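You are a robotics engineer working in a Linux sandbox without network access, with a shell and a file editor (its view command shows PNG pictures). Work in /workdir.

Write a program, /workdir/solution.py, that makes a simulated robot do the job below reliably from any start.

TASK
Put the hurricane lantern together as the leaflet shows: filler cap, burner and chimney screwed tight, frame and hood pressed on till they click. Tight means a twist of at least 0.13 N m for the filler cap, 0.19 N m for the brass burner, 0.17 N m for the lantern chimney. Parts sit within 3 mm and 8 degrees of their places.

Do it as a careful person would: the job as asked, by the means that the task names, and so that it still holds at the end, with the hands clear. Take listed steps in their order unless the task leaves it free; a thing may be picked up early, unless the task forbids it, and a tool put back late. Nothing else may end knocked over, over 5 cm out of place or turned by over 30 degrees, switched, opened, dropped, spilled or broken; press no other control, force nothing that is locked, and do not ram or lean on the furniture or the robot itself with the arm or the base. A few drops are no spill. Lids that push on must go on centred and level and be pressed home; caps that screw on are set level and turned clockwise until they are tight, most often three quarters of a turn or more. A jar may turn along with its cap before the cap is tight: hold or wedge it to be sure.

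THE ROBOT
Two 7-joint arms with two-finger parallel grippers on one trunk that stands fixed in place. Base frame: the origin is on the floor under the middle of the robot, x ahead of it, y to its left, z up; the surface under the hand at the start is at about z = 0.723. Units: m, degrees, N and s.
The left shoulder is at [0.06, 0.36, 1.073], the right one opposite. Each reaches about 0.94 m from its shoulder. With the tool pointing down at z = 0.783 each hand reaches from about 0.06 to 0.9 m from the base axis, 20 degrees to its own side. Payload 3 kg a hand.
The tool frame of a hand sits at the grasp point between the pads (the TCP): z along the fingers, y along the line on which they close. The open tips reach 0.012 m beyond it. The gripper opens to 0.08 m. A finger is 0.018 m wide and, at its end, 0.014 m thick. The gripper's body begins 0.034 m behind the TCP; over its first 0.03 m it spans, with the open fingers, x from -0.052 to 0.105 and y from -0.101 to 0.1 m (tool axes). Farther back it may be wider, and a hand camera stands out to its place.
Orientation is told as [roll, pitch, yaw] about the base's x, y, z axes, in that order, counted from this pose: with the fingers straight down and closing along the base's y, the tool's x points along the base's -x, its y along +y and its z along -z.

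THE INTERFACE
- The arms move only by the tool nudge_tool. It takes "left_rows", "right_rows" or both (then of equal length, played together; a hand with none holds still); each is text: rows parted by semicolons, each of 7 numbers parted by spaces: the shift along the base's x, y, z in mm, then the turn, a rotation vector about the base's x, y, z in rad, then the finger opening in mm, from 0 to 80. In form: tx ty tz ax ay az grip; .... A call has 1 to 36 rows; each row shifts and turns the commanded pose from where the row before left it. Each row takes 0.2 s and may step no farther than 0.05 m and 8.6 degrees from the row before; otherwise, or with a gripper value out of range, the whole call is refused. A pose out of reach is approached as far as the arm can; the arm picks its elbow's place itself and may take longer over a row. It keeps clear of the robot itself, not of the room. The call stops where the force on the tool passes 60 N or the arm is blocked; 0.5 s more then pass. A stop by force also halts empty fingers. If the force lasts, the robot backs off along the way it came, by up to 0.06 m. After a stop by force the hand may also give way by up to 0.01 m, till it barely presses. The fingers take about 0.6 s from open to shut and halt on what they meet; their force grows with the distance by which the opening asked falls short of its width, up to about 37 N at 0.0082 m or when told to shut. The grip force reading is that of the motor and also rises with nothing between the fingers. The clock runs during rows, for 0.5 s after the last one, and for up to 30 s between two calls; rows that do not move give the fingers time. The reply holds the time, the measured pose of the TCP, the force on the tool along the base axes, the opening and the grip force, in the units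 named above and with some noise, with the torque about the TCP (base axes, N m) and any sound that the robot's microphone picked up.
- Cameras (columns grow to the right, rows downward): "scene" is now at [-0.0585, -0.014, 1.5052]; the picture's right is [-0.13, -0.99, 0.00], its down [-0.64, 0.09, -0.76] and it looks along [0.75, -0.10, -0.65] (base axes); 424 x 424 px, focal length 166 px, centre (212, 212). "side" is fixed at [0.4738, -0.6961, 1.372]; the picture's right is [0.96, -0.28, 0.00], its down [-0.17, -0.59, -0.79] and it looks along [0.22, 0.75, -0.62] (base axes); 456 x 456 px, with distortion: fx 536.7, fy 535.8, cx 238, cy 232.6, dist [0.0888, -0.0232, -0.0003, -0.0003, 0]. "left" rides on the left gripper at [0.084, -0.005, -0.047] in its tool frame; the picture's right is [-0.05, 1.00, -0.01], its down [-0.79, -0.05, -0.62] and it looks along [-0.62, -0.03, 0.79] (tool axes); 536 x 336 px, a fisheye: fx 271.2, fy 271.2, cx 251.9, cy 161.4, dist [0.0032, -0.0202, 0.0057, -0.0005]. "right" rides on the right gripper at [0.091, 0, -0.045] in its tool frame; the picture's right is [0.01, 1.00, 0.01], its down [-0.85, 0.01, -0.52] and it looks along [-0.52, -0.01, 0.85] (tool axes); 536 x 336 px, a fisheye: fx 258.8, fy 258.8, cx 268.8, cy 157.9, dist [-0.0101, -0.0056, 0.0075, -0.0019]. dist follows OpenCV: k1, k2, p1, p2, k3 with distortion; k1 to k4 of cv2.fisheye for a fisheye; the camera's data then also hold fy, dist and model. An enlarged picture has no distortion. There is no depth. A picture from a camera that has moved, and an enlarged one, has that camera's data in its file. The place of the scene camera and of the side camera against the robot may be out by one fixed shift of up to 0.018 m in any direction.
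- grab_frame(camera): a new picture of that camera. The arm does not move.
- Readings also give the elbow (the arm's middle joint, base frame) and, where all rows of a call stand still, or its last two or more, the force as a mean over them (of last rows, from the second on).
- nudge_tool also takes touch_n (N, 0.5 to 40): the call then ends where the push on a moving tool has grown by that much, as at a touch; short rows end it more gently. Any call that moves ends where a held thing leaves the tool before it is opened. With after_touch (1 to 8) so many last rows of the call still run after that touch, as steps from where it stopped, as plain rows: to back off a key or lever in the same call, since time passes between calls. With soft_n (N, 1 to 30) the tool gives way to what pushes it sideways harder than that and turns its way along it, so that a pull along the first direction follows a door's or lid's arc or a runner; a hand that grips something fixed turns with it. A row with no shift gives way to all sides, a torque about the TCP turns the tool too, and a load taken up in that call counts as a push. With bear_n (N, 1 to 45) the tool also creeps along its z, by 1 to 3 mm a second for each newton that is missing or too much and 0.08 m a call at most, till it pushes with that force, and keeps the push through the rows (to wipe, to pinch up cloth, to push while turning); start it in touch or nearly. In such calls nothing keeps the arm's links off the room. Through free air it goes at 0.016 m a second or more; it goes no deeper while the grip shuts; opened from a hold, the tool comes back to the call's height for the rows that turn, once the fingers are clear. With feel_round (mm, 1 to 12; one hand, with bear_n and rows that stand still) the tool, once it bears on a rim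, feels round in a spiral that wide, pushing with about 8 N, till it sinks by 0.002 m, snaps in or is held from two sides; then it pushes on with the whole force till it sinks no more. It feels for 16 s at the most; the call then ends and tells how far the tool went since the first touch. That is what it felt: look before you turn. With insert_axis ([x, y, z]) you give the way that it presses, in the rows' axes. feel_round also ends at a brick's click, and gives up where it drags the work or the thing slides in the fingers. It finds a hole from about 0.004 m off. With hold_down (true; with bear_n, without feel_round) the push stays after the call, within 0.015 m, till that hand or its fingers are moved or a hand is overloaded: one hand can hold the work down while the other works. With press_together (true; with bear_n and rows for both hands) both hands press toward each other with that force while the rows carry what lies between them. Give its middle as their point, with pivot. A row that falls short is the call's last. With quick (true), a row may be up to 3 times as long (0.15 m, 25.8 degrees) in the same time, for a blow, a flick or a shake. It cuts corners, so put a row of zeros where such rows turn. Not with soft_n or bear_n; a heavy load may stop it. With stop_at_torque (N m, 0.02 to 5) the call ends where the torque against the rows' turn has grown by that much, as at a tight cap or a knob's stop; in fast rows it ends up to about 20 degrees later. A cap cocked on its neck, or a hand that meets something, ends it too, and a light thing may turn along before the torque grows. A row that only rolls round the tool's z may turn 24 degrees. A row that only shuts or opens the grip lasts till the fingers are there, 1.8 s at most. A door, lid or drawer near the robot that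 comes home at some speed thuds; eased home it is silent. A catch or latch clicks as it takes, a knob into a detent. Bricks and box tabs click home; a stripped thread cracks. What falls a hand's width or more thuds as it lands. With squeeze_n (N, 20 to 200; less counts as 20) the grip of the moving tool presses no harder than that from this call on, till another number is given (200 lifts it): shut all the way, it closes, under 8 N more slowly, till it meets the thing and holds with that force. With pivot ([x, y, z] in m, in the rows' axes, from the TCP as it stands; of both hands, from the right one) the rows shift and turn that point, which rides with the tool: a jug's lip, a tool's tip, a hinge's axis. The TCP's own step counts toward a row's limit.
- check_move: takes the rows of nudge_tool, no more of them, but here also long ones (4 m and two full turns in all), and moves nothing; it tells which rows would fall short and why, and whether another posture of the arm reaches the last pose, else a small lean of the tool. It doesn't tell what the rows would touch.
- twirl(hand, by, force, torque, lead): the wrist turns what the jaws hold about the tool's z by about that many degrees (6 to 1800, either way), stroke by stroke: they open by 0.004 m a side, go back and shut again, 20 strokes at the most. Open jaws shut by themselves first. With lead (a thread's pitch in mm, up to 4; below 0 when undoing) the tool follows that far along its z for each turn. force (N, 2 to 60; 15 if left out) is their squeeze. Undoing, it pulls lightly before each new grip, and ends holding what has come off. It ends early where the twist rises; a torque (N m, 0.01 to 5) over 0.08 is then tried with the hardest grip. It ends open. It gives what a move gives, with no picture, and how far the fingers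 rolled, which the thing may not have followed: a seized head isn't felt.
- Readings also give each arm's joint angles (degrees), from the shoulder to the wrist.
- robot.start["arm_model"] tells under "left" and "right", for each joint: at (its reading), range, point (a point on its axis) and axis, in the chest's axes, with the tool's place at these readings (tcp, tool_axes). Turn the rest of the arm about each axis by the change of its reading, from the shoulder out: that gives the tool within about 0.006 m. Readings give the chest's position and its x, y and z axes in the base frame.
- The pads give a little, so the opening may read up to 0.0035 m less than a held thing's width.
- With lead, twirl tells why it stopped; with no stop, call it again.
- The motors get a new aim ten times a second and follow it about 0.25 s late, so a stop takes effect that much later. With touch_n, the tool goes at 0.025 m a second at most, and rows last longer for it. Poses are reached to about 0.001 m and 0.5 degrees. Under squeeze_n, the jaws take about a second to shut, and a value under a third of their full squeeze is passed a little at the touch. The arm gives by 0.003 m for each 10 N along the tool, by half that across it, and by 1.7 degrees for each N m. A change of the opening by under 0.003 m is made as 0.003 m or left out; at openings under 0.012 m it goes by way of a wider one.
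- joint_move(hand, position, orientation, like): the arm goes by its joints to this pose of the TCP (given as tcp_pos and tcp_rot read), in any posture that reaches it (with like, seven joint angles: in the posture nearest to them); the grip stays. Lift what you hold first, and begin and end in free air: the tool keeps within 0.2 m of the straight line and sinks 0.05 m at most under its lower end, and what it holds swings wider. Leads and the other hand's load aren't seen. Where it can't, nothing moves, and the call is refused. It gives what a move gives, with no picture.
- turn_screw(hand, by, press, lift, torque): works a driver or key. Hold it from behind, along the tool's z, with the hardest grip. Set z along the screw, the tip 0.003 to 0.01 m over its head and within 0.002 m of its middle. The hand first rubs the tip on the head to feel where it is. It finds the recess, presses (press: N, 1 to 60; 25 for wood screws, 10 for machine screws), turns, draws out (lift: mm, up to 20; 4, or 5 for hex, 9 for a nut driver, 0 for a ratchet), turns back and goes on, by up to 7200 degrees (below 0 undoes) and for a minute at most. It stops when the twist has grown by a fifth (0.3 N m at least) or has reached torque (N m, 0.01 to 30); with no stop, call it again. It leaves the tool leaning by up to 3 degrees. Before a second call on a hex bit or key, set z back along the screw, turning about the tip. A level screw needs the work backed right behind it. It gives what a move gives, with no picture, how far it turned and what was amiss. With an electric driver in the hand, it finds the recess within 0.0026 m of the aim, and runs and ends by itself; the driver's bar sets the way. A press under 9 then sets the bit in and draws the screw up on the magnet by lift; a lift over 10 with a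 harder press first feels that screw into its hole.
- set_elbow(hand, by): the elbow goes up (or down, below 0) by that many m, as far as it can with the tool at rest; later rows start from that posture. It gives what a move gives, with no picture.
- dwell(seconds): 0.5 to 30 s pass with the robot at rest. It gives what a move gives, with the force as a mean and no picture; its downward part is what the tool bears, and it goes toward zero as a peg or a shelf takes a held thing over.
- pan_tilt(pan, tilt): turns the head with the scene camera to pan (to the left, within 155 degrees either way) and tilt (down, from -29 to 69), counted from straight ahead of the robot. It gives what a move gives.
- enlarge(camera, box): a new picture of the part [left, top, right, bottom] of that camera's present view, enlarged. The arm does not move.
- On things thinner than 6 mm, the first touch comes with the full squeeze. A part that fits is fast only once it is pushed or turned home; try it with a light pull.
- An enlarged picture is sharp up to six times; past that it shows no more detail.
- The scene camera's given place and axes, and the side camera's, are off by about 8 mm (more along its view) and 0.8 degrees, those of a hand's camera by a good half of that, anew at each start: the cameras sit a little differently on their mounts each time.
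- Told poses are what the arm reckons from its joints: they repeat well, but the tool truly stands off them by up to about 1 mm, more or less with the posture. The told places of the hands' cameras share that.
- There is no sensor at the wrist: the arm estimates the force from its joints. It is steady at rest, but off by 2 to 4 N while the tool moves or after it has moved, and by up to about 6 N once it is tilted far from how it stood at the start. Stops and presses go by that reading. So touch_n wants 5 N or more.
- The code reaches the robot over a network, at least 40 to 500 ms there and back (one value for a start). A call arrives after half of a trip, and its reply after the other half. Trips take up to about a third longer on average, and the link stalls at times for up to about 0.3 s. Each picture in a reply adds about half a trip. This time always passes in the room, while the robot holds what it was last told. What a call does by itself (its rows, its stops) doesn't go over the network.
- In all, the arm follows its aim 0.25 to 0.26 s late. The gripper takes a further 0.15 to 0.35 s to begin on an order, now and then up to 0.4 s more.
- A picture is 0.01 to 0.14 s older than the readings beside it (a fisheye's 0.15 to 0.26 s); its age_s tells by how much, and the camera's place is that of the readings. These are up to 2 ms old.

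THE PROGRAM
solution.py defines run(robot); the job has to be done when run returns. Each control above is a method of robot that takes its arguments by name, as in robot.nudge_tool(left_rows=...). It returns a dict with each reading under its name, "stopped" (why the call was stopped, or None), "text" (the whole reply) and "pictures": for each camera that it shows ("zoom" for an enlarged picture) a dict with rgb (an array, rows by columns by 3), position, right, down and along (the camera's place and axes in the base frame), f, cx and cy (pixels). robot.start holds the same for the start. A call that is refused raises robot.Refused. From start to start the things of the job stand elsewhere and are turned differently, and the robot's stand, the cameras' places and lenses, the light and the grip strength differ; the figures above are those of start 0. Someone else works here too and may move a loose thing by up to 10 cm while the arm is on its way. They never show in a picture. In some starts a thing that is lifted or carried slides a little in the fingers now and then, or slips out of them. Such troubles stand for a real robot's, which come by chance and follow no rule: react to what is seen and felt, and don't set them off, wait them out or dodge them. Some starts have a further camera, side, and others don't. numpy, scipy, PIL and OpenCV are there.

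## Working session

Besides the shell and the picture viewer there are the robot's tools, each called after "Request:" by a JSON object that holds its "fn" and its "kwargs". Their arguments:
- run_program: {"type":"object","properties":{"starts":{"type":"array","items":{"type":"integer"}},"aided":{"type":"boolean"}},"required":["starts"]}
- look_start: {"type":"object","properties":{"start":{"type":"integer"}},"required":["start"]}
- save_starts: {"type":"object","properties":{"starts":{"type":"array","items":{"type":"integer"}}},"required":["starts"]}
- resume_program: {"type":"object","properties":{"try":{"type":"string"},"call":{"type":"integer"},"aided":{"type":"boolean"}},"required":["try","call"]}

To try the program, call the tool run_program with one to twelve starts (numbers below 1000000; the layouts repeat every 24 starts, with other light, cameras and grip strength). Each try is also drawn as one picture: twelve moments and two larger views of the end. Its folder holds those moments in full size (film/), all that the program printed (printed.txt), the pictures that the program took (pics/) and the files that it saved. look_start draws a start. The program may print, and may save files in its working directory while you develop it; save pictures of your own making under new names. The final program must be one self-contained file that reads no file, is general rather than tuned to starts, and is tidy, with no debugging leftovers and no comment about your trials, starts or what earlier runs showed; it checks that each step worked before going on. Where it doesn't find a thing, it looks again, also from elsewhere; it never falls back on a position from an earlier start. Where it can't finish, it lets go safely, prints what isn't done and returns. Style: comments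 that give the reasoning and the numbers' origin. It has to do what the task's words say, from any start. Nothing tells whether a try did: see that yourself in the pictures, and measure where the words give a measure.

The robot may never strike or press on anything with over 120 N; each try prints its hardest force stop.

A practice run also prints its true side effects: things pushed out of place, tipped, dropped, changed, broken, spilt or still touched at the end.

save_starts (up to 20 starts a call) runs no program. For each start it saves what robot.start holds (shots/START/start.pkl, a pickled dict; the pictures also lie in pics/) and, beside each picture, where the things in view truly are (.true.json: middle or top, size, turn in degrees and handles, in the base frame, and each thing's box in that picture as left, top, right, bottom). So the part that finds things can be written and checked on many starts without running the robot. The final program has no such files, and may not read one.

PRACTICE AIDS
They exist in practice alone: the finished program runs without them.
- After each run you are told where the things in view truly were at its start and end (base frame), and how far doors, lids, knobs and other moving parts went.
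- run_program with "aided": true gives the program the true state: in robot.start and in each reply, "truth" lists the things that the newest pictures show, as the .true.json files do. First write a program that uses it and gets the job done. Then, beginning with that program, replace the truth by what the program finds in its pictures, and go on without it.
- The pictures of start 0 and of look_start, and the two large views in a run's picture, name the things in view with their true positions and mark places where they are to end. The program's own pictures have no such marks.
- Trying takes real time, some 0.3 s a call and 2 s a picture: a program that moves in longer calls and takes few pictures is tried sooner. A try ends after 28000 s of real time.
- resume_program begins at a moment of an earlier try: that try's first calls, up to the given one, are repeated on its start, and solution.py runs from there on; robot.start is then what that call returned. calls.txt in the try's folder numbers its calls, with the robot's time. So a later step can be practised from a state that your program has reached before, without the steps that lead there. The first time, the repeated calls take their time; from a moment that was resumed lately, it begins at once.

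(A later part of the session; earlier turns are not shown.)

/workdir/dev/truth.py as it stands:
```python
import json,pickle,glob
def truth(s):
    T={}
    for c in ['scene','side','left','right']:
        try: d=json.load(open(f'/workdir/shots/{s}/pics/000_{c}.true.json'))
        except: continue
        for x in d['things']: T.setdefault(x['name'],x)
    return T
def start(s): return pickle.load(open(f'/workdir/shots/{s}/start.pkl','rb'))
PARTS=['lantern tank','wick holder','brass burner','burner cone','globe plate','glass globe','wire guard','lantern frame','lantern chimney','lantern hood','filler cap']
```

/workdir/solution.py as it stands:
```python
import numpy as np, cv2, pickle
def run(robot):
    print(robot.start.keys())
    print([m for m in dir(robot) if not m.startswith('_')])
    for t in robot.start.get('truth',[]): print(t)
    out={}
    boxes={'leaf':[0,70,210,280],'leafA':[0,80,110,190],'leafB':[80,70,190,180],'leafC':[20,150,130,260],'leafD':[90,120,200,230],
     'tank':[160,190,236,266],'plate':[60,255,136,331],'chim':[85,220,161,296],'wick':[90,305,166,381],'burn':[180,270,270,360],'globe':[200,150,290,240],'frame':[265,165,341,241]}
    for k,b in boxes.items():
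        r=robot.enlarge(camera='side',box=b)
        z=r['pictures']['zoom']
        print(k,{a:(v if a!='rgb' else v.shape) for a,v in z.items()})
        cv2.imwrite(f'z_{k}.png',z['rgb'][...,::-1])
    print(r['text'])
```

```bash
cd /workdir
cat > dev/base0.py <<'E'
import numpy as np, cv2, pickle, time
from scipy.spatial.transform import Rotation as Rot
DOWN=np.diag([-1.,1,-1])
def rot(v): return Rot.from_rotvec(v).as_matrix()
def rotvec(R): return Rot.from_matrix(R).as_rotvec()
def Rz(d): return rot([0,0,np.radians(d)])
def Ry(d): return rot([0,np.radians(d),0])
def Rx(d): return rot([np.radians(d),0,0])
def tool(yaw=0,tilt=0): return Rz(yaw)@Ry(-tilt)@DOWN
def project(pic,P):
    P=np.atleast_2d(P)-pic['position']
    x,y,z=P@pic['right'],P@pic['down'],P@pic['along']
    if pic.get('model')=='fisheye':
        r=np.hypot(x,y)+1e-12; th=np.arctan2(r,z); k=pic['dist']
        d=th*(1+k[0]*th**2+k[1]*th**4+k[2]*th**6+k[3]*th**8)/r
        return np.c_[pic['cx']+pic['f']*x*d,pic['cy']+pic['fy']*y*d]
    return np.c_[pic['cx']+pic['f']*x/z,pic['cy']+pic['f']*y/z]
class Bot:
    def __init__(s,robot): s.r=robot; s.last=robot.start; s.grip={'left':80,'right':80}; s.shots=[]
    def pose(s,h): return np.array(s.last[h+'_tcp_pos']),Rot.from_euler('xyz',s.last[h+'_tcp_rot'],degrees=True).as_matrix()@DOWN
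    def call(s,name,**k):
        t=time.time(); r=getattr(s.r,name)(**k)
        if 'left_tcp_pos' in r: s.last=r
        s.dt=time.time()-t
        return r
    def rows(s,h,p,R,step=.04,ang=8,hold=0):
        p0,R0=s.pose(h); d=np.array(p)-p0; w=rotvec(R@R0.T)
        n=int(max(1,np.ceil(np.linalg.norm(d)/step),np.ceil(np.degrees(np.linalg.norm(w))/ang)))
        row=' '.join(f'{v:.5f}' for v in [*(d*1000/n),*(w/n),s.grip[h]])
        return ';'.join([row]*n+[f'0 0 0 0 0 0 {s.grip[h]}']*hold)
    def go(s,h,p,R=None,step=.04,ang=8,hold=0,**k):
        if R is None: R=s.pose(h)[1]
        r=s.call('nudge_tool',**{h+'_rows':s.rows(h,p,R,step,ang,hold)},**k)
        p1,R1=s.pose(h)
        print(h,'go',np.round(p,3),'err',np.round((p1-p)*1000,1),np.round(np.degrees(rotvec(R1@R.T)),1),'F',r[h+'_wrist_force'],r['stopped'],'t',r['t'],'real',round(s.dt,1),list(r['pictures']))
        return r
    def jaws(s,h,w,**k):
        s.grip[h]=w
        r=s.call('nudge_tool',**{h+'_rows':f'0 0 0 0 0 0 {w}'},**k)
        print(h,'jaws',w,r[h+'_gripper_width'],r[h+'_gripper_force'],r[h+'_wrist_force'],r['stopped'])
        return r
    def zoom(s,cam,P,rad,tag):
        st=s.r.start; pic=dict(st['pictures'][cam])
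        if cam in('left','right'):
            p0=np.array(st[cam+'_tcp_pos']);R0=Rot.from_euler('xyz',st[cam+'_tcp_rot'],degrees=True).as_matrix()@DOWN
            p,R=s.pose(cam); M=R@R0.T
            pic['position']=p+M@(pic['position']-p0)
            for k in('right','down','along'): pic[k]=M@pic[k]
        u,v=project(pic,P)[0]; hh=max(28,pic['f']*rad/np.linalg.norm(P-pic['position'])); H,W=pic['rgb'].shape[:2]; ww=hh*W/H
        box=[int(max(0,u-ww)),int(max(0,v-hh)),int(min(W,u+ww)),int(min(H,v+hh))]
        return s.box(cam,box,tag)
    def box(s,cam,box,tag):
        try: r=s.call('enlarge',camera=cam,box=box) if box else s.call('grab_frame',camera=cam)
        except s.r.Refused as e: print('refused',e); return
        z=dict(r['pictures']['zoom' if box else cam]); z.update(tag=tag,cam=cam,box=box,poses={h:s.pose(h) for h in('left','right')},widths={h:s.last[h+'_gripper_width'] for h in('left','right')},truth=r.get('truth'))
        s.shots.append(z); return r
    def save(s): pickle.dump(s.shots,open('shots.pkl','wb'))
E
cat > dev/e1.py <<'E'
def run(robot):
    b=Bot(robot); T={t['name']:t for t in robot.start['truth']}
    try:
        c=np.array(T['lantern tank']['centre'])
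        r=b.go('left',[.65,.1,.9],tool(-25,0)); print(r['text']); print(r.keys())
        print(robot.check_move(left_rows=b.rows('left',c+[0,0,.03],tool(-25,0)))['text'])
        print(robot.check_move(left_rows=b.rows('left',c+[0,0,.03],tool(-25,15))))
        r=b.zoom('left',c,.075,'tank'); print(r['text'],r.keys(),b.dt)
        for box in ([0,0,536,336],[100,0,436,336],[200,100,300,300],[200,100,500,200],[0,0,200,150]):
            r=b.box('left',box,'test')
            if r: z=r['pictures']['zoom']; print(box,z['rgb'].shape,z['f'],z['cx'],z['cy'],z['along'],b.dt)
        r=b.box('left',None,'raw'); print(r['pictures']['left']['along'],b.dt)
        for w in (40,0):
            b.jaws('left',w); b.box('left',None,'raw')
    finally: b.save()
E
cat dev/base0.py dev/e1.py > solution.py
```

```text
(no output)
```

Request:
{"fn": "run_program", "kwargs": {"starts": [0], "aided": true}}

```text
start 0: the program ran to its end; ended at 9 s after 14 calls; force stops 0; side effects: none; picture: runs/005_start0/film.png
truly, at the start (base frame, m): lantern tank middle [0.787, -0.013, 0.752], turned 20.0 degrees; wick holder middle [0.911, 0.139, 0.755], turned -23.0 degrees; burner cone middle [0.774, 0.088, 0.753], turned -47.0 degrees; globe plate middle [0.838, 0.209, 0.745], turned 110.0 degrees; glass globe middle [0.828, -0.172, 0.765], turned -132.0 degrees; wire guard middle [0.811, -0.286, 0.752], turned -138.0 degrees; filler cap middle [0.613, 0.128, 0.73], turned -158.0 degrees; brass burner middle [0.699, 0.157, 0.744], turned 106.0 degrees; lantern frame middle [0.657, -0.25, 0.748], turned -167.0 degrees; lantern chimney middle [0.668, -0.115, 0.745], turned -79.0 degrees; lantern hood middle [0.538, -0.065, 0.737], turned 80.0 degrees; teal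 pile middle [0.806, 0.44, 0.773], turned -94.0 degrees; folded baby t-shirt middle [0.812, 0.438, 0.753], turned -93.0 degrees; folded baby t-shirt middle [0.808, 0.44, 0.733], turned -95.0 degrees; yellow baby t-shirt middle [0.747, -0.502, 0.759], its own corners (two of the hem, then the upper outer ends) [[0.711, -0.519, 0.733], [0.701, -0.454, 0.728], [0.71, -0.439, 0.728], [0.808, -0.556, 0.728]], the middle of its top edge [0.738, -0.465, 0.76], 21% lying open
truly, at the end (base frame, m): lantern tank middle [0.787, -0.013, 0.752], turned 20.0 degrees; wick holder middle [0.911, 0.139, 0.755], turned -23.0 degrees; burner cone middle [0.774, 0.088, 0.753], turned -47.0 degrees; globe plate middle [0.838, 0.209, 0.745], turned 110.0 degrees; glass globe middle [0.828, -0.172, 0.765], turned -132.0 degrees; wire guard middle [0.811, -0.286, 0.752], turned -138.0 degrees; filler cap middle [0.613, 0.128, 0.73], turned -158.0 degrees; brass burner middle [0.699, 0.157, 0.744], turned 106.0 degrees; lantern frame middle [0.657, -0.25, 0.748], turned -167.0 degrees; lantern chimney middle [0.668, -0.115, 0.745], turned -79.0 degrees; lantern hood middle [0.538, -0.065, 0.737], turned 80.0 degrees; grey felt board middle [0.77, -0.047, 0.745], turned -95.0 degrees; teal pile middle [0.806, 0.44, 0.773], turned -94.0 degrees; folded baby t-shirt middle [0.812, 0.438, 0.753], turned -93.0 degrees; lantern leaflet middle [1.046, 0.047, 0.85], turned -90.0 degrees; folded baby t-shirt middle [0.808, 0.44, 0.733], turned -95.0 degrees
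72, 0.765], 'size': [0.069, 0.069, 0.071], 'yaw': -132.0, 'tilt': 0, 'foot_top_z': [0.729, 0.8]}, {'name': 'wire guard', 'centre': [0.811, -0.286, 0.752], 'size': [0.078, 0.078, 0.048], 'yaw': -138.0, 'tilt': 0, 'foot_top_z': [0.728, 0.777]}, {'name': 'filler cap', 'centre': [0.613, 0.128, 0.73], 'size': [0.022, 0.022, 0.014], 'yaw': -158.0, 'tilt': 0, 'foot_top_z': [0.723, 0.737]}, {'name': 'brass burner', 'centre': [0.699, 0.157, 0.744], 'size': [0.033, 0.033, 0.03], 'yaw': 106.0, 'tilt': 0, 'foot_top_z': [0.729, 0.759]}, {'name': 'lantern frame', 'centre': [0.657, -0.25, 0.748], 'size': [0.121, 0.059, 0.114], 'yaw': -167.0, 'tilt': 75, 'foot_top_z': [0.705, 0.791]}, {'name': 'lantern chimney', 'centre': [0.668, -0.115, 0.745], 'size': [0.047, 0.047, 0.032], 'yaw': -79.0, 'tilt': 0, 'foot_top_z': [0.729, 0.761]}, {'name': 'lantern hood', 'centre': [0.538, -0.065, 0.737], 'size': [0.055, 0.055, 0.028], 'yaw': 80.0, 'tilt': 0, 'foot_top_z': [0.723, 0.751]}, {'name': 'grey felt board', 'centre': [0.77, -0.047, 0.745], 'size': [0.654, 0.271, 0.044], 'yaw': -95.0, 'tilt': 0, 'foot_top_z': [0.723, 0.766]}, {'name': 'teal pile', 'centre': [0.806, 0.44, 0.773], 'size': [0.163, 0.178, 0.02], 'yaw': -94.0, 'tilt': 0, 'foot_top_z': [0.763, 0.783]}, {'name': 'folded baby t-shirt', 'centre': [0.812, 0.438, 0.753], 'size': [0.163, 0.178, 0.02], 'yaw': -93.0, 'tilt': 0, 'foot_top_z': [0.741, 0.764]}, {'name': 'lantern leaflet', 'centre': [1.046, 0.047, 0.85], 'size': [0.404, 0.185, 0.255], 'yaw': -90.0, 'tilt': 0, 'foot_top_z': [0.723, 0.978]}, {'name': 'folded baby t-shirt', 'centre': [0.808, 0.44, 0.733], 'size': [0.163, 0.178, 0.02], 'yaw': -95.0, 'tilt': 0, 'foot_top_z': [0.721, 0.744]}], 'pictures': {}}
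2.31 times; it has an f, cx and cy of its own dict_keys(['stopped', 'text', '2.31 times; it has an f, cx and cy of its own', 'truth', 'pictures']) 0.7320590019226074
[0, 0, 536, 336] (536, 536, 3) 125.0 267.8 267.8 [ 0.5491 -0.2822 -0.7867] 0.891869068145752
[100, 0, 436, 336] (536, 536, 3) 297.8 231.7 252.5 [ 0.5491 -0.2822 -0.7867] 0.835946798324585
[200, 100, 300, 300] (536, 536, 3) 668.2 273.1 155.6 [ 0.5491 -0.2822 -0.7867] 0.7214694023132324
[200, 100, 500, 200] (536, 536, 3) 343.7 67.6 290.1 [ 0.549  -0.2822 -0.7867] 0.7515404224395752
[0, 0, 200, 150] (536, 536, 3) 255.0 546.6 546.6 [ 0.549  -0.2822 -0.7867] 0.7340784072875977
[ 0.5491 -0.2822 -0.7867] 0.6817266941070557
left jaws 40 0.0401 0.1 [1.4, 0.7, 0.2] None
left jaws 0 0.0 28.5 [1.5, 0.8, 0.2] None
```

```bash
cd /workdir/runs/005_start0; cut -c1-420 printed.txt | head -40; cat calls.txt | tr '\n' '|'; cat > /workdir/dev/mont.py <<'E'
import cv2,numpy as np,sys
def mont(ims,o,c=4,size=None,labels=None):
    ims=[i.copy() for i in ims]
    if size: ims=[cv2.resize(i,(size,int(size*i.shape[0]/i.shape[1])),interpolation=cv2.INTER_AREA) for i in ims]
    H=max(i.shape[0] for i in ims);W=max(i.shape[1] for i in ims)
    ims=[np.pad(i,((0,H-i.shape[0]),(0,W-i.shape[1]),(0,0))) for i in ims]
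    if labels:
        for i,l in zip(ims,labels):
            cv2.putText(i,str(l),(3,14),0,.45,(0,0,0),3);cv2.putText(i,str(l),(3,14),0,.45,(255,255,0),1)
    while len(ims)%c: ims.append(ims[0]*0)
    cv2.imwrite('/workdir/view/'+o,np.vstack([np.hstack(ims[i:i+c]) for i in range(0,len(ims),c)])[...,::-1])
E
cd /workdir/dev; python3 -c "
from mont import *; import pickle
S=pickle.load(open('/workdir/runs/005_start0/shots.pkl','rb'))
mont([s['rgb'] for s in S],'a.png',3,labels=[s['box'] for s in S])"
```

```text
left go [0.65 0.1  0.9 ] err [-0.4  0.5 -0.5] [ 0.1 -0.  -0.1] F [1.4, 0.9, 0.4] None t 2.0 real 1.1 []
t: 2.0
left_tcp_pos: [0.6496, 0.1005, 0.8995]
left_tcp_rot: [0.1, 0.0, -25.1]
left_wrist_force: [1.4, 0.9, 0.4]
left_wrist_torque: [-0.08, 0.07, 0.07]
left_gripper_width: 0.0799
left_gripper_force: 0.3
left_joint angles: [14.3, 28.6, 10.3, 105.6, -6.9, 46.5, 3.1]
left_elbow: [0.2721, 0.2912, 1.3119]
right_tcp_pos: [0.4701, -0.2471, 1.0014]
right_tcp_rot: [0.0, -0.1, 0.1]
right_wrist_force: [0.0, -0.3, -0.5]
right_wrist_torque: [0.06, -0.09, 0.0]
right_gripper_width: 0.0799
right_gripper_force: 0.0
right_joint angles: [8.0, -15.8, 7.5, 146.9, 2.6, 48.7, 13.4]
right_elbow: [0.0508, -0.35, 1.399]
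left joints allow a turn about the tool's z of: [240.0, -150.0]
chest position: [0.0, -0.0001, 1.0729]
chest axes: [[1.0, -0.0001, -0.0001], [0.0001, 1.0, 0.0], [0.0001, 0.0, 1.0]]
head pan, tilt: [-7.6, 40.4]
dict_keys(['stopped', 'text', 't', 'left_tcp_pos', 'left_tcp_rot', 'left_wrist_force', 'left_wrist_torque', 'left_gripper_width', 'left_gripper_force', 'left_joint angles', 'left_elbow', 'right_tcp_pos', 'right_tcp_rot', 'right_wrist_force', 'right_wrist_torque', 'right_gripper_width', 'right_gripper_force', 'right_joint angles', 'right_elbow', "left joints allow a turn about the tool's z of", 'chest position', 'ches
left hand would fall short: row 6 (row 6: the arm is stretched; short by 0.017 m and 0.0 degrees; no clear posture reaches the last pose from here; it does with the tool turned by [-13.0, -27.0, 0.0] degrees about the base axes)
{'stopped': None, 'text': 'every row is in reach', 'every row is in reach': '', 'truth': [{'name': 'lantern tank', 'centre': [0.787, -0.013, 0.752], 'size': [0.116, 0.116, 0.046], 'yaw': 20.0, 'tilt': 0, 'foot_top_z': [0.729, 0.775]}, {'name': 'wick holder', 'centre': [0.911, 0.139, 0.755], 'size': [0.013, 0.013, 0.051], 'yaw': -23.0, 'tilt': 0, 'foot_top_z': [0.729, 0.78]}, {'name': 'burner cone', 'centre': [0.774, 
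2.31 times; it has an f, cx and cy of its own dict_keys(['stopped', 'text', '2.31 times; it has an f, cx and cy of its own', 'truth', 'pictures']) 0.7320590019226074
[0, 0, 536, 336] (536, 536, 3) 125.0 267.8 267.8 [ 0.5491 -0.2822 -0.7867] 0.891869068145752
[100, 0, 436, 336] (536, 536, 3) 297.8 231.7 252.5 [ 0.5491 -0.2822 -0.7867] 0.835946798324585
[200, 100, 300, 300] (536, 536, 3) 668.2 273.1 155.6 [ 0.5491 -0.2822 -0.7867] 0.7214694023132324
[200, 100, 500, 200] (536, 536, 3) 343.7 67.6 290.1 [ 0.549  -0.2822 -0.7867] 0.7515404224395752
[0, 0, 200, 150] (536, 536, 3) 255.0 546.6 546.6 [ 0.549  -0.2822 -0.7867] 0.7340784072875977
[ 0.5491 -0.2822 -0.7867] 0.6817266941070557
left jaws 40 0.0401 0.1 [1.4, 0.7, 0.2] None
left jaws 0 0.0 28.5 [1.5, 0.8, 0.2] None
1 2.0 s nudge_tool|2 2.2 s check_move|3 2.5 s check_move|4 2.8 s enlarge|5 3.1 s enlarge|6 3.5 s enlarge|7 3.9 s enlarge|8 4.3 s enlarge|9 4.6 s enlarge|10 5.0 s grab_frame|11 6.7 s nudge_tool|12 6.9 s grab_frame|13 8.4 s nudge_tool|14 8.6 s grab_frame|
```

View /workdir/view/a.png

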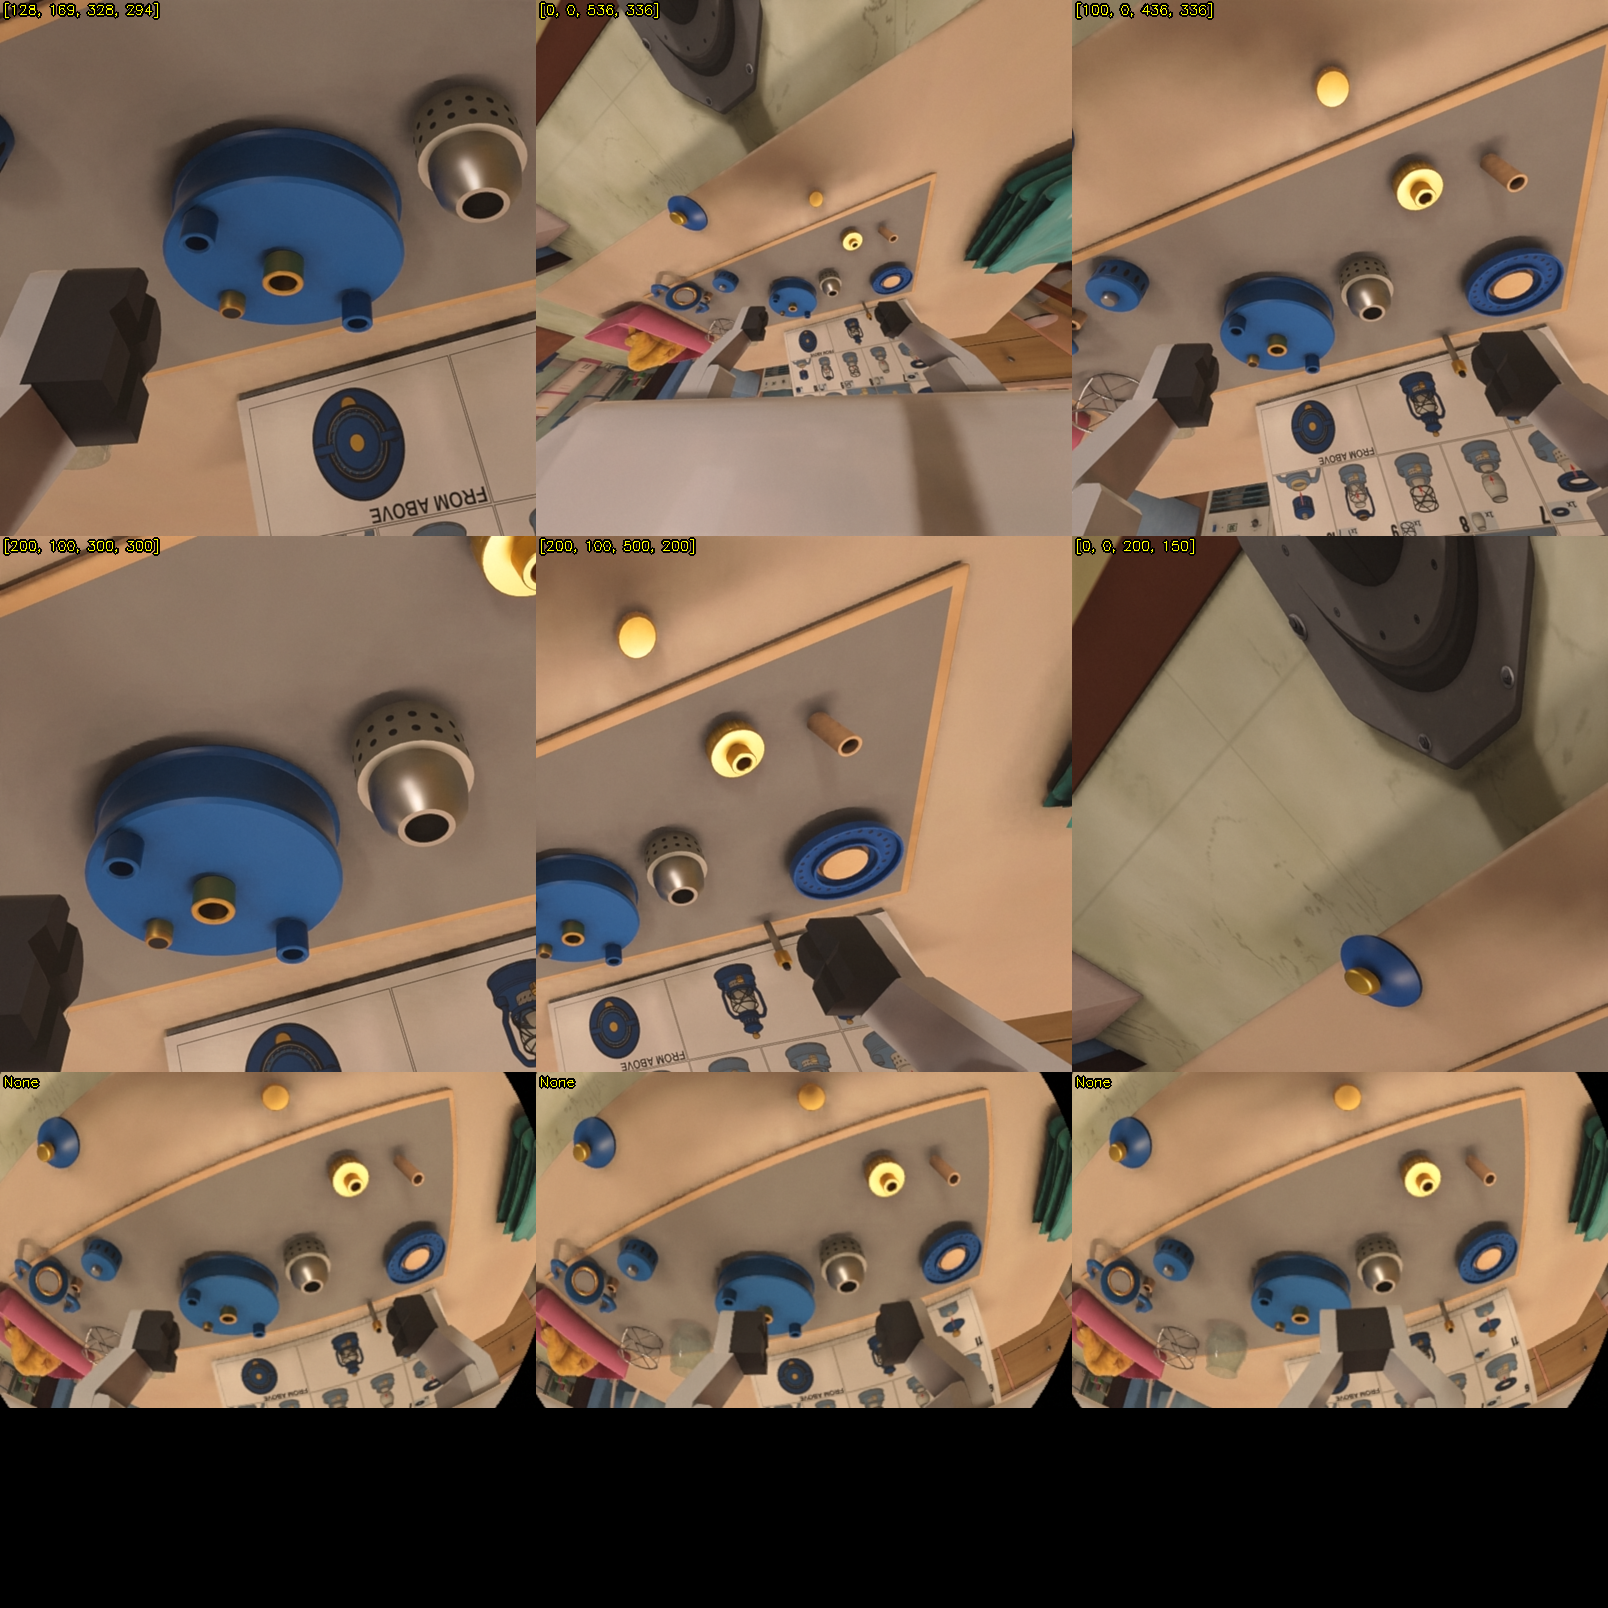

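```bash
cd /workdir; cat >> dev/base0.py <<'E'
    def camtool(s,h):
        st=s.r.start; pic=st['pictures'][h]
        p0=np.array(st[h+'_tcp_pos']);R0=Rot.from_euler('xyz',st[h+'_tcp_rot'],degrees=True).as_matrix()@DOWN
        return R0.T@(pic['position']-p0)
    def view(s,h,P,yaw,tilt,d,off=20):
        R=tool(yaw,tilt); ray=R@np.array([-np.sin(np.radians(off)),0,np.cos(np.radians(off))])
        return P-ray*d-R@s.camtool(h),R
    def can(s,h,p,R):
        t=s.r.check_move(**{h+'_rows':s.rows(h,p,R)})['text']
        if 'every row' not in t: print('NO',h,np.round(p,3),t[:150])
        return 'every row' in t
E
cat > dev/e2.py <<'E'
PARTS=['lantern tank','wick holder','brass burner','burner cone','globe plate','glass globe','wire guard','lantern frame','lantern chimney','lantern hood','filler cap']
def run(robot):
    b=Bot(robot); T={t['name']:t for t in robot.start['truth']}
    try:
        home={'left':[.5,.36,1.0],'right':[.5,-.36,1.0]}
        for h in home: b.go(h,home[h],tool())
        for h in home:
            sg=1 if h=='left' else -1
            for n in PARTS:
                c=np.array(T[n]['centre'])
                if (c[1]>0.02)!=(h=='left') and 'tank' not in n: continue
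                az=np.degrees(np.arctan2(c[1]-.36*sg,c[0]-.06)); rad=np.linalg.norm(T[n]['size'])*.5
                views=[(0,0,.2,20),(35,10,.22,25),(-35,10,.22,25),(0,38,.30,28),(0,0,.2,0)]
                if 'tank' in n: views+=[(70*sg,0,.2,20),(-70*sg,0,.2,20),(0,0,.3,10),(0,0,.16,35),(0,15,.16,40)]
                for dy,tilt,d,off in views:
                    p,R=b.view(h,c,az+dy,tilt,d,off)
                    if b.can(h,p,R):
                        b.go(h,p,R,hold=2); b.zoom(h,c,rad*.68,n)
            b.go(h,home[h],tool())
        for w in (80,30):
            b.jaws('left',w); b.go('left',home['left'],hold=2); p,R=b.pose('left')
            for sgn in (1,-1): b.zoom('left',p+R[:,1]*sgn*(w/2000+.004),.014,'finger')
        b.jaws('left',0); b.go('left',home['left'],hold=2); b.zoom('left',p,.02,'finger')
        b.jaws('left',80)
        P=np.array([.55,.12,1.0]); b.go('left',P,tool(0,0))
        p,R=b.view('right',P,80,60,.25,28)
        if b.can('right',p,R):
            b.go('right',p,R,hold=2)
            for yaw in (-10,-45,-100):
                b.go('left',P,tool(yaw,0),hold=2); b.zoom('right',P,.04,'hand'); b.zoom('right',P+[0,0,.07],.11,'hand')
    finally: b.save()
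E
cat dev/base0.py dev/e2.py > solution.py
```

```text
(no output)
```

Request:
{"fn": "run_program", "kwargs": {"starts": [20], "aided": true}}

```text
start 20: the program ran to its end; ended at 184 s after 214 calls; force stops 0; side effects: none; picture: runs/006_start20/film.png
truly, at the start (base frame, m): lantern tank middle [0.784, 0.091, 0.75], turned -172.0 degrees; wick holder middle [0.843, 0.235, 0.753], turned -144.0 degrees; burner cone middle [0.7, 0.179, 0.751], turned -173.0 degrees; globe plate middle [0.766, 0.33, 0.743], turned 48.0 degrees; glass globe middle [0.73, -0.104, 0.763], turned -10.0 degrees; wire guard middle [0.861, -0.177, 0.751], turned 148.0 degrees; filler cap middle [0.682, 0.287, 0.734], turned -130.0 degrees; brass burner middle [0.592, 0.222, 0.742], turned 95.0 degrees; lantern frame middle [0.672, -0.208, 0.745], turned -180.0 degrees; lantern chimney middle [0.648, 0.0, 0.743], turned -35.0 degrees; lantern hood middle [0.55, 0.032, 0.735], turned 105.0 degrees
truly, at the end (base frame, m): lantern tank middle [0.784, 0.091, 0.75], turned -172.0 degrees; wick holder middle [0.843, 0.235, 0.753], turned -144.0 degrees; burner cone middle [0.7, 0.179, 0.751], turned -173.0 degrees; globe plate middle [0.766, 0.33, 0.743], turned 48.0 degrees; glass globe middle [0.73, -0.104, 0.763], turned -10.0 degrees; wire guard middle [0.861, -0.177, 0.751], turned 148.0 degrees; filler cap middle [0.682, 0.287, 0.734], turned -130.0 degrees; brass burner middle [0.592, 0.222, 0.742], turned 95.0 degrees; lantern frame middle [0.672, -0.208, 0.745], turned -180.0 degrees; lantern chimney middle [0.648, 0.0, 0.743], turned -35.0 degrees; lantern hood middle [0.55, 0.032, 0.735], turned 105.0 degrees; grey felt board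 middle [0.744, 0.06, 0.743], turned -84.0 degrees
 F [0.4, -0.5, -0.5] None t 134.4 real 1.3 []
NO right [ 0.946 -0.159  0.902] right hand would fall short: row 6, 7 (row 6: the arm is stretched; short by 0.031 m and 4.0 degrees; no clear posture reaches the last pose from here
right go [ 0.691 -0.204  0.884] err [ 0.  -0.7 -0.4] [ 0.1  0.  -0.2] F [-1.1, -1.4, 0.3] None t 136.9 real 1.2 []
right go [ 0.652 -0.233  0.892] err [ 0.5  0.5 -0.3] [-0.2 -0.1  0. ] F [0.6, -1.2, -0.3] None t 139.0 real 1.3 []
right go [ 0.642 -0.198  0.892] err [-0.6 -1.   0.4] [-0.  -0.1 -0. ] F [-1.0, 0.5, -1.3] None t 141.9 real 1.6 []
right go [ 0.502 -0.251  0.882] err [ 0.2  0.2 -0.6] [ 0.1 -0.2  0.2] F [-0.8, -0.8, -0.6] None t 145.6 real 2.1 []
right go [ 0.757 -0.188  0.896] err [0.2 0.4 0.8] [ 0.   0.2 -0. ] F [-1.5, -0.2, 1.2] None t 148.1 real 1.4 []
right go [0.665 0.009 0.882] err [-0.  -0.4 -0.1] [ 0.1 -0.3  0. ] F [-0.3, -0.3, 0.6] None t 150.5 real 1.3 []
right go [ 0.636 -0.03   0.89 ] err [-0.4  0.6  0.1] [ 0.  -0.  -0.2] F [0.3, -1.7, 0.8] None t 152.6 real 1.2 []
right go [0.616 0.001 0.89 ] err [ 0.2 -0.3  0. ] [0.1 0.3 0.1] F [-1.0, -0.8, 0.6] None t 155.6 real 1.7 []
right go [ 0.499 -0.092  0.88 ] err [-0.5  0.1  0.5] [-0.3 -0.2 -0.3] F [0.5, -1.7, -0.6] None t 158.0 real 1.4 []
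right go [0.723 0.045 0.894] err [ 0.1 -0.6 -0.6] [ 0.5 -0.   0.1] F [0.4, -1.3, -1.3] None t 160.6 real 1.5 []
right go [ 0.5  -0.36  1.  ] err [0.6 0.9 0. ] [ 0.  -0.2  0.2] F [0.4, 0.7, -0.2] None t 163.7 real 1.9 []
left jaws 80 0.0799 0.1 [0.1, -0.8, -0.9] None
left go [0.5  0.36 1.  ] err [-0.5  0.2 -0.2] [0. 0. 0.] F [0.0, -0.9, -1.0] None t 165.6 real 0.7 []
left jaws 30 0.0304 0.1 [0.1, -1.1, -0.6] None
left go [0.5  0.36 1.  ] err [ 0.2 -0.3  0.3] [0. 0. 0.] F [0.2, -1.4, -0.9] None t 168.1 real 0.7 []
left jaws 0 0.0 42.1 [0.2, -1.4, -0.9] None
left go [0.5  0.36 1.  ] err [ 0.2 -0.3  0.3] [0. 0. 0.] F [0.2, -1.3, -0.9] None t 170.8 real 0.8 []
left jaws 80 0.0795 0.0 [0.2, -1.3, -0.9] None
left go [0.55 0.12 1.  ] err [-0.4  0.6  0.1] [-0.1  0.1  0.1] F [-0.2, 0.1, -0.2] None t 174.2 real 1.1 []
right go [ 0.523 -0.042  1.06 ] err [-0.1  0.8  0.3] [-0.2  0.1 -0.2] F [1.1, -1.0, -2.1] None t 177.8 real 2.0 []
left go [0.55 0.12 1.  ] err [ 0.1 -0.6 -0.1] [0.  0.2 0.1] F [0.7, 0.2, -0.1] None t 179.2 real 0.8 []
left go [0.55 0.12 1.  ] err [0.5 0.4 0.1] [ 0.1 -0.2 -0.1] F [-0.1, 0.3, -1.6] None t 181.4 real 1.2 []
left go [0.55 0.12 1.  ] err [-0.8 -0.5 -0.1] [0.  0.2 0.1] F [-0.8, 0.0, -2.1] None t 184.0 real 1.5 []
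```

```bash
cd /workdir/dev; python3 -c "
from mont import *; import pickle
S=pickle.load(open('/workdir/runs/006_start20/shots.pkl','rb'))
print([(i,s['tag'].split()[-1],s['cam'][0]) for i,s in enumerate(S)])
I=[i for i,s in enumerate(S) if s['tag'] in('finger','hand')]
mont([S[i]['rgb'] for i in I],'a.png',4,size=420,labels=I)"
```

```text
[(0, 'tank', 'l'), (1, 'tank', 'l'), (2, 'tank', 'l'), (3, 'tank', 'l'), (4, 'tank', 'l'), (5, 'tank', 'l'), (6, 'tank', 'l'), (7, 'tank', 'l'), (8, 'holder', 'l'), (9, 'holder', 'l'), (10, 'holder', 'l'), (11, 'burner', 'l'), (12, 'burner', 'l'), (13, 'burner', 'l'), (14, 'burner', 'l'), (15, 'burner', 'l'), (16, 'cone', 'l'), (17, 'cone', 'l'), (18, 'cone', 'l'), (19, 'cone', 'l'), (20, 'cone', 'l'), (21, 'plate', 'l'), (22, 'plate', 'l'), (23, 'plate', 'l'), (24, 'plate', 'l'), (25, 'plate', 'l'), (26, 'hood', 'l'), (27, 'hood', 'l'), (28, 'hood', 'l'), (29, 'hood', 'l'), (30, 'hood', 'l'), (31, 'cap', 'l'), (32, 'cap', 'l'), (33, 'cap', 'l'), (34, 'cap', 'l'), (35, 'cap', 'l'), (36, 'tank', 'r'), (37, 'tank', 'r'), (38, 'tank', 'r'), (39, 'tank', 'r'), (40, 'globe', 'r'), (41, 'globe', 'r'), (42, 'globe', 'r'), (43, 'globe', 'r'), (44, 'globe', 'r'), (45, 'guard', 'r'), (46, 'guard', 'r'), (47, 'guard', 'r'), (48, 'frame', 'r'), (49, 'frame', 'r'), (50, 'frame', 'r'), (51, 'frame', 'r'), (52, 'frame', 'r'), (53, 'chimney', 'r'), (54, 'chimney', 'r'), (55, 'chimney', 'r'), (56, 'chimney', 'r'), (57, 'chimney', 'r'), (58, 'finger', 'l'), (59, 'finger', 'l'), (60, 'finger', 'l'), (61, 'finger', 'l'), (62, 'finger', 'l'), (63, 'hand', 'r'), (64, 'hand', 'r'), (65, 'hand', 'r'), (66, 'hand', 'r'), (67, 'hand', 'r'), (68, 'hand', 'r')]
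```

View /workdir/view/a.png

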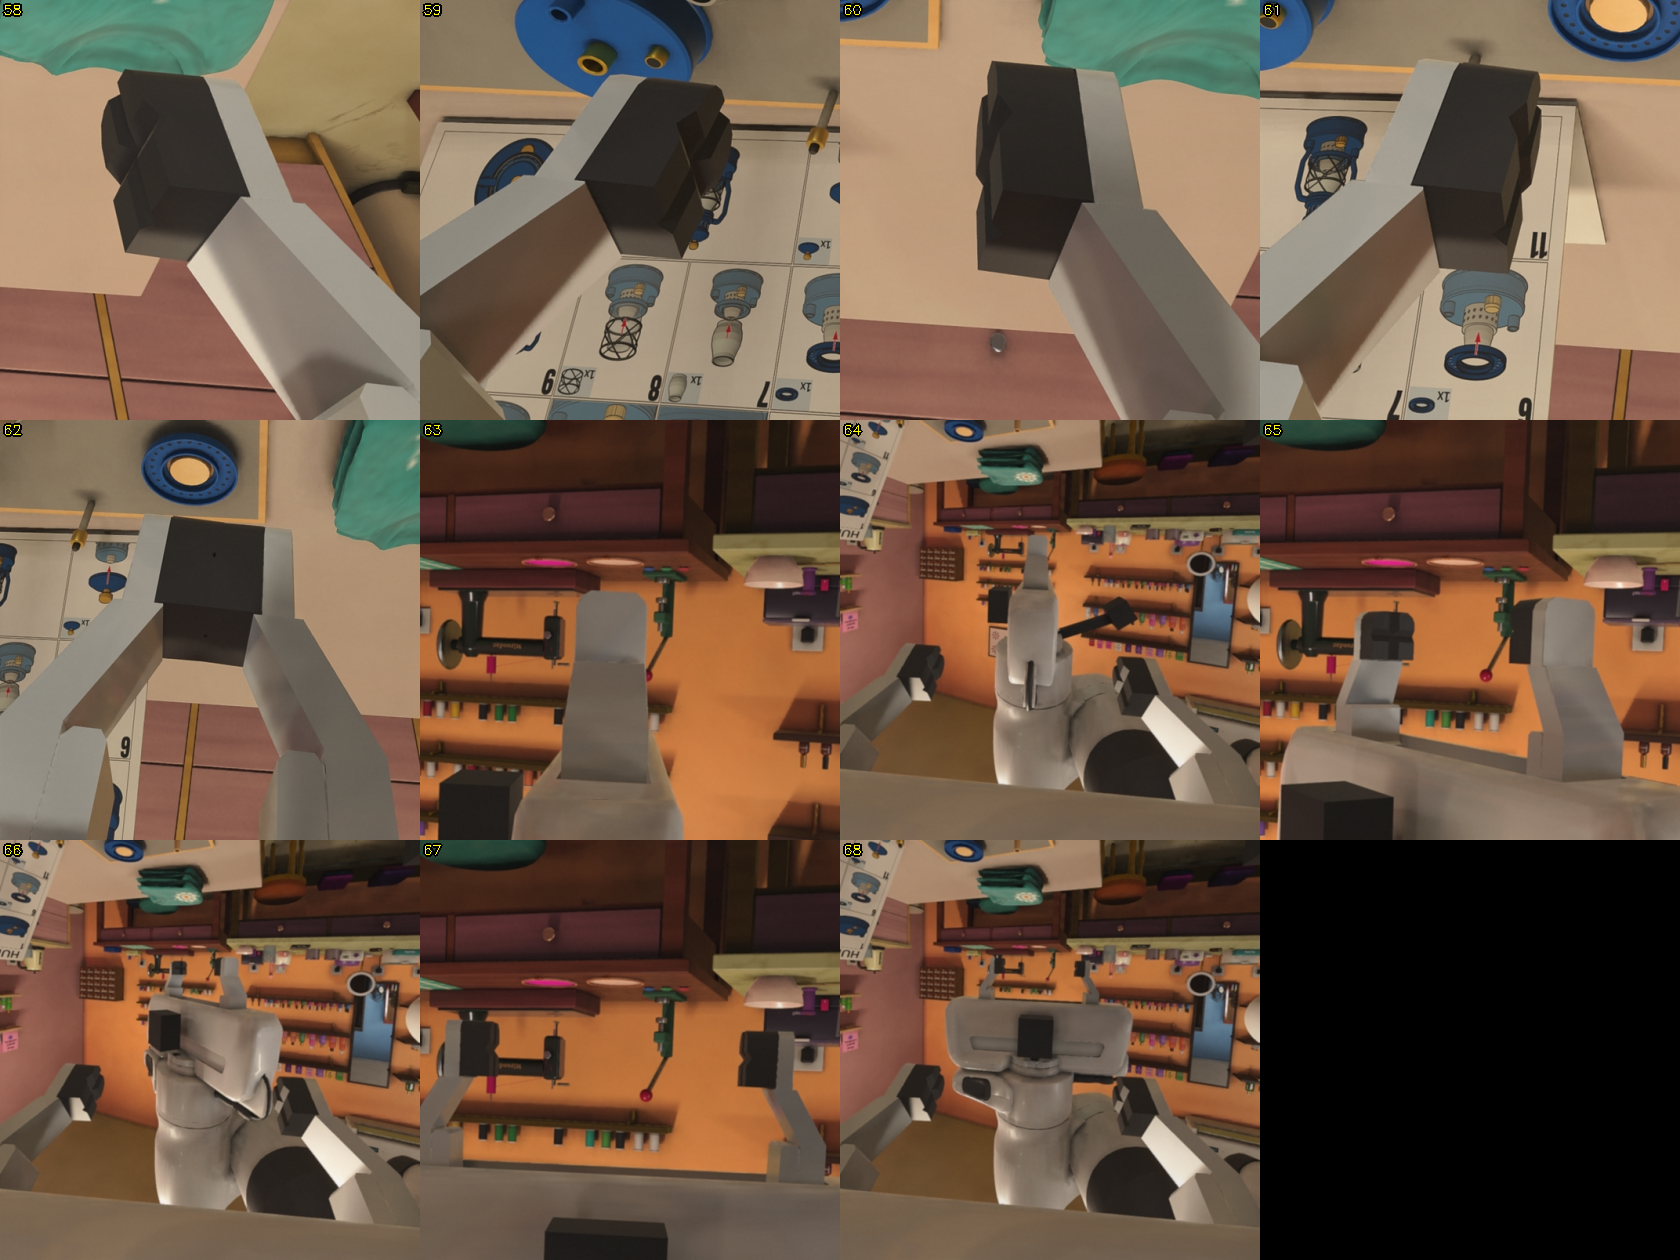

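```bash
cd /workdir/dev; python3 -c "
from mont import *; import pickle
S=pickle.load(open('/workdir/runs/006_start20/shots.pkl','rb'))
I=[3,10,14,19,24,25,29,34,43,47,52,56]
mont([S[i]['rgb'][::-1,::-1] for i in I],'a.png',4,size=480,labels=I)"
```

```text
(no output)
```

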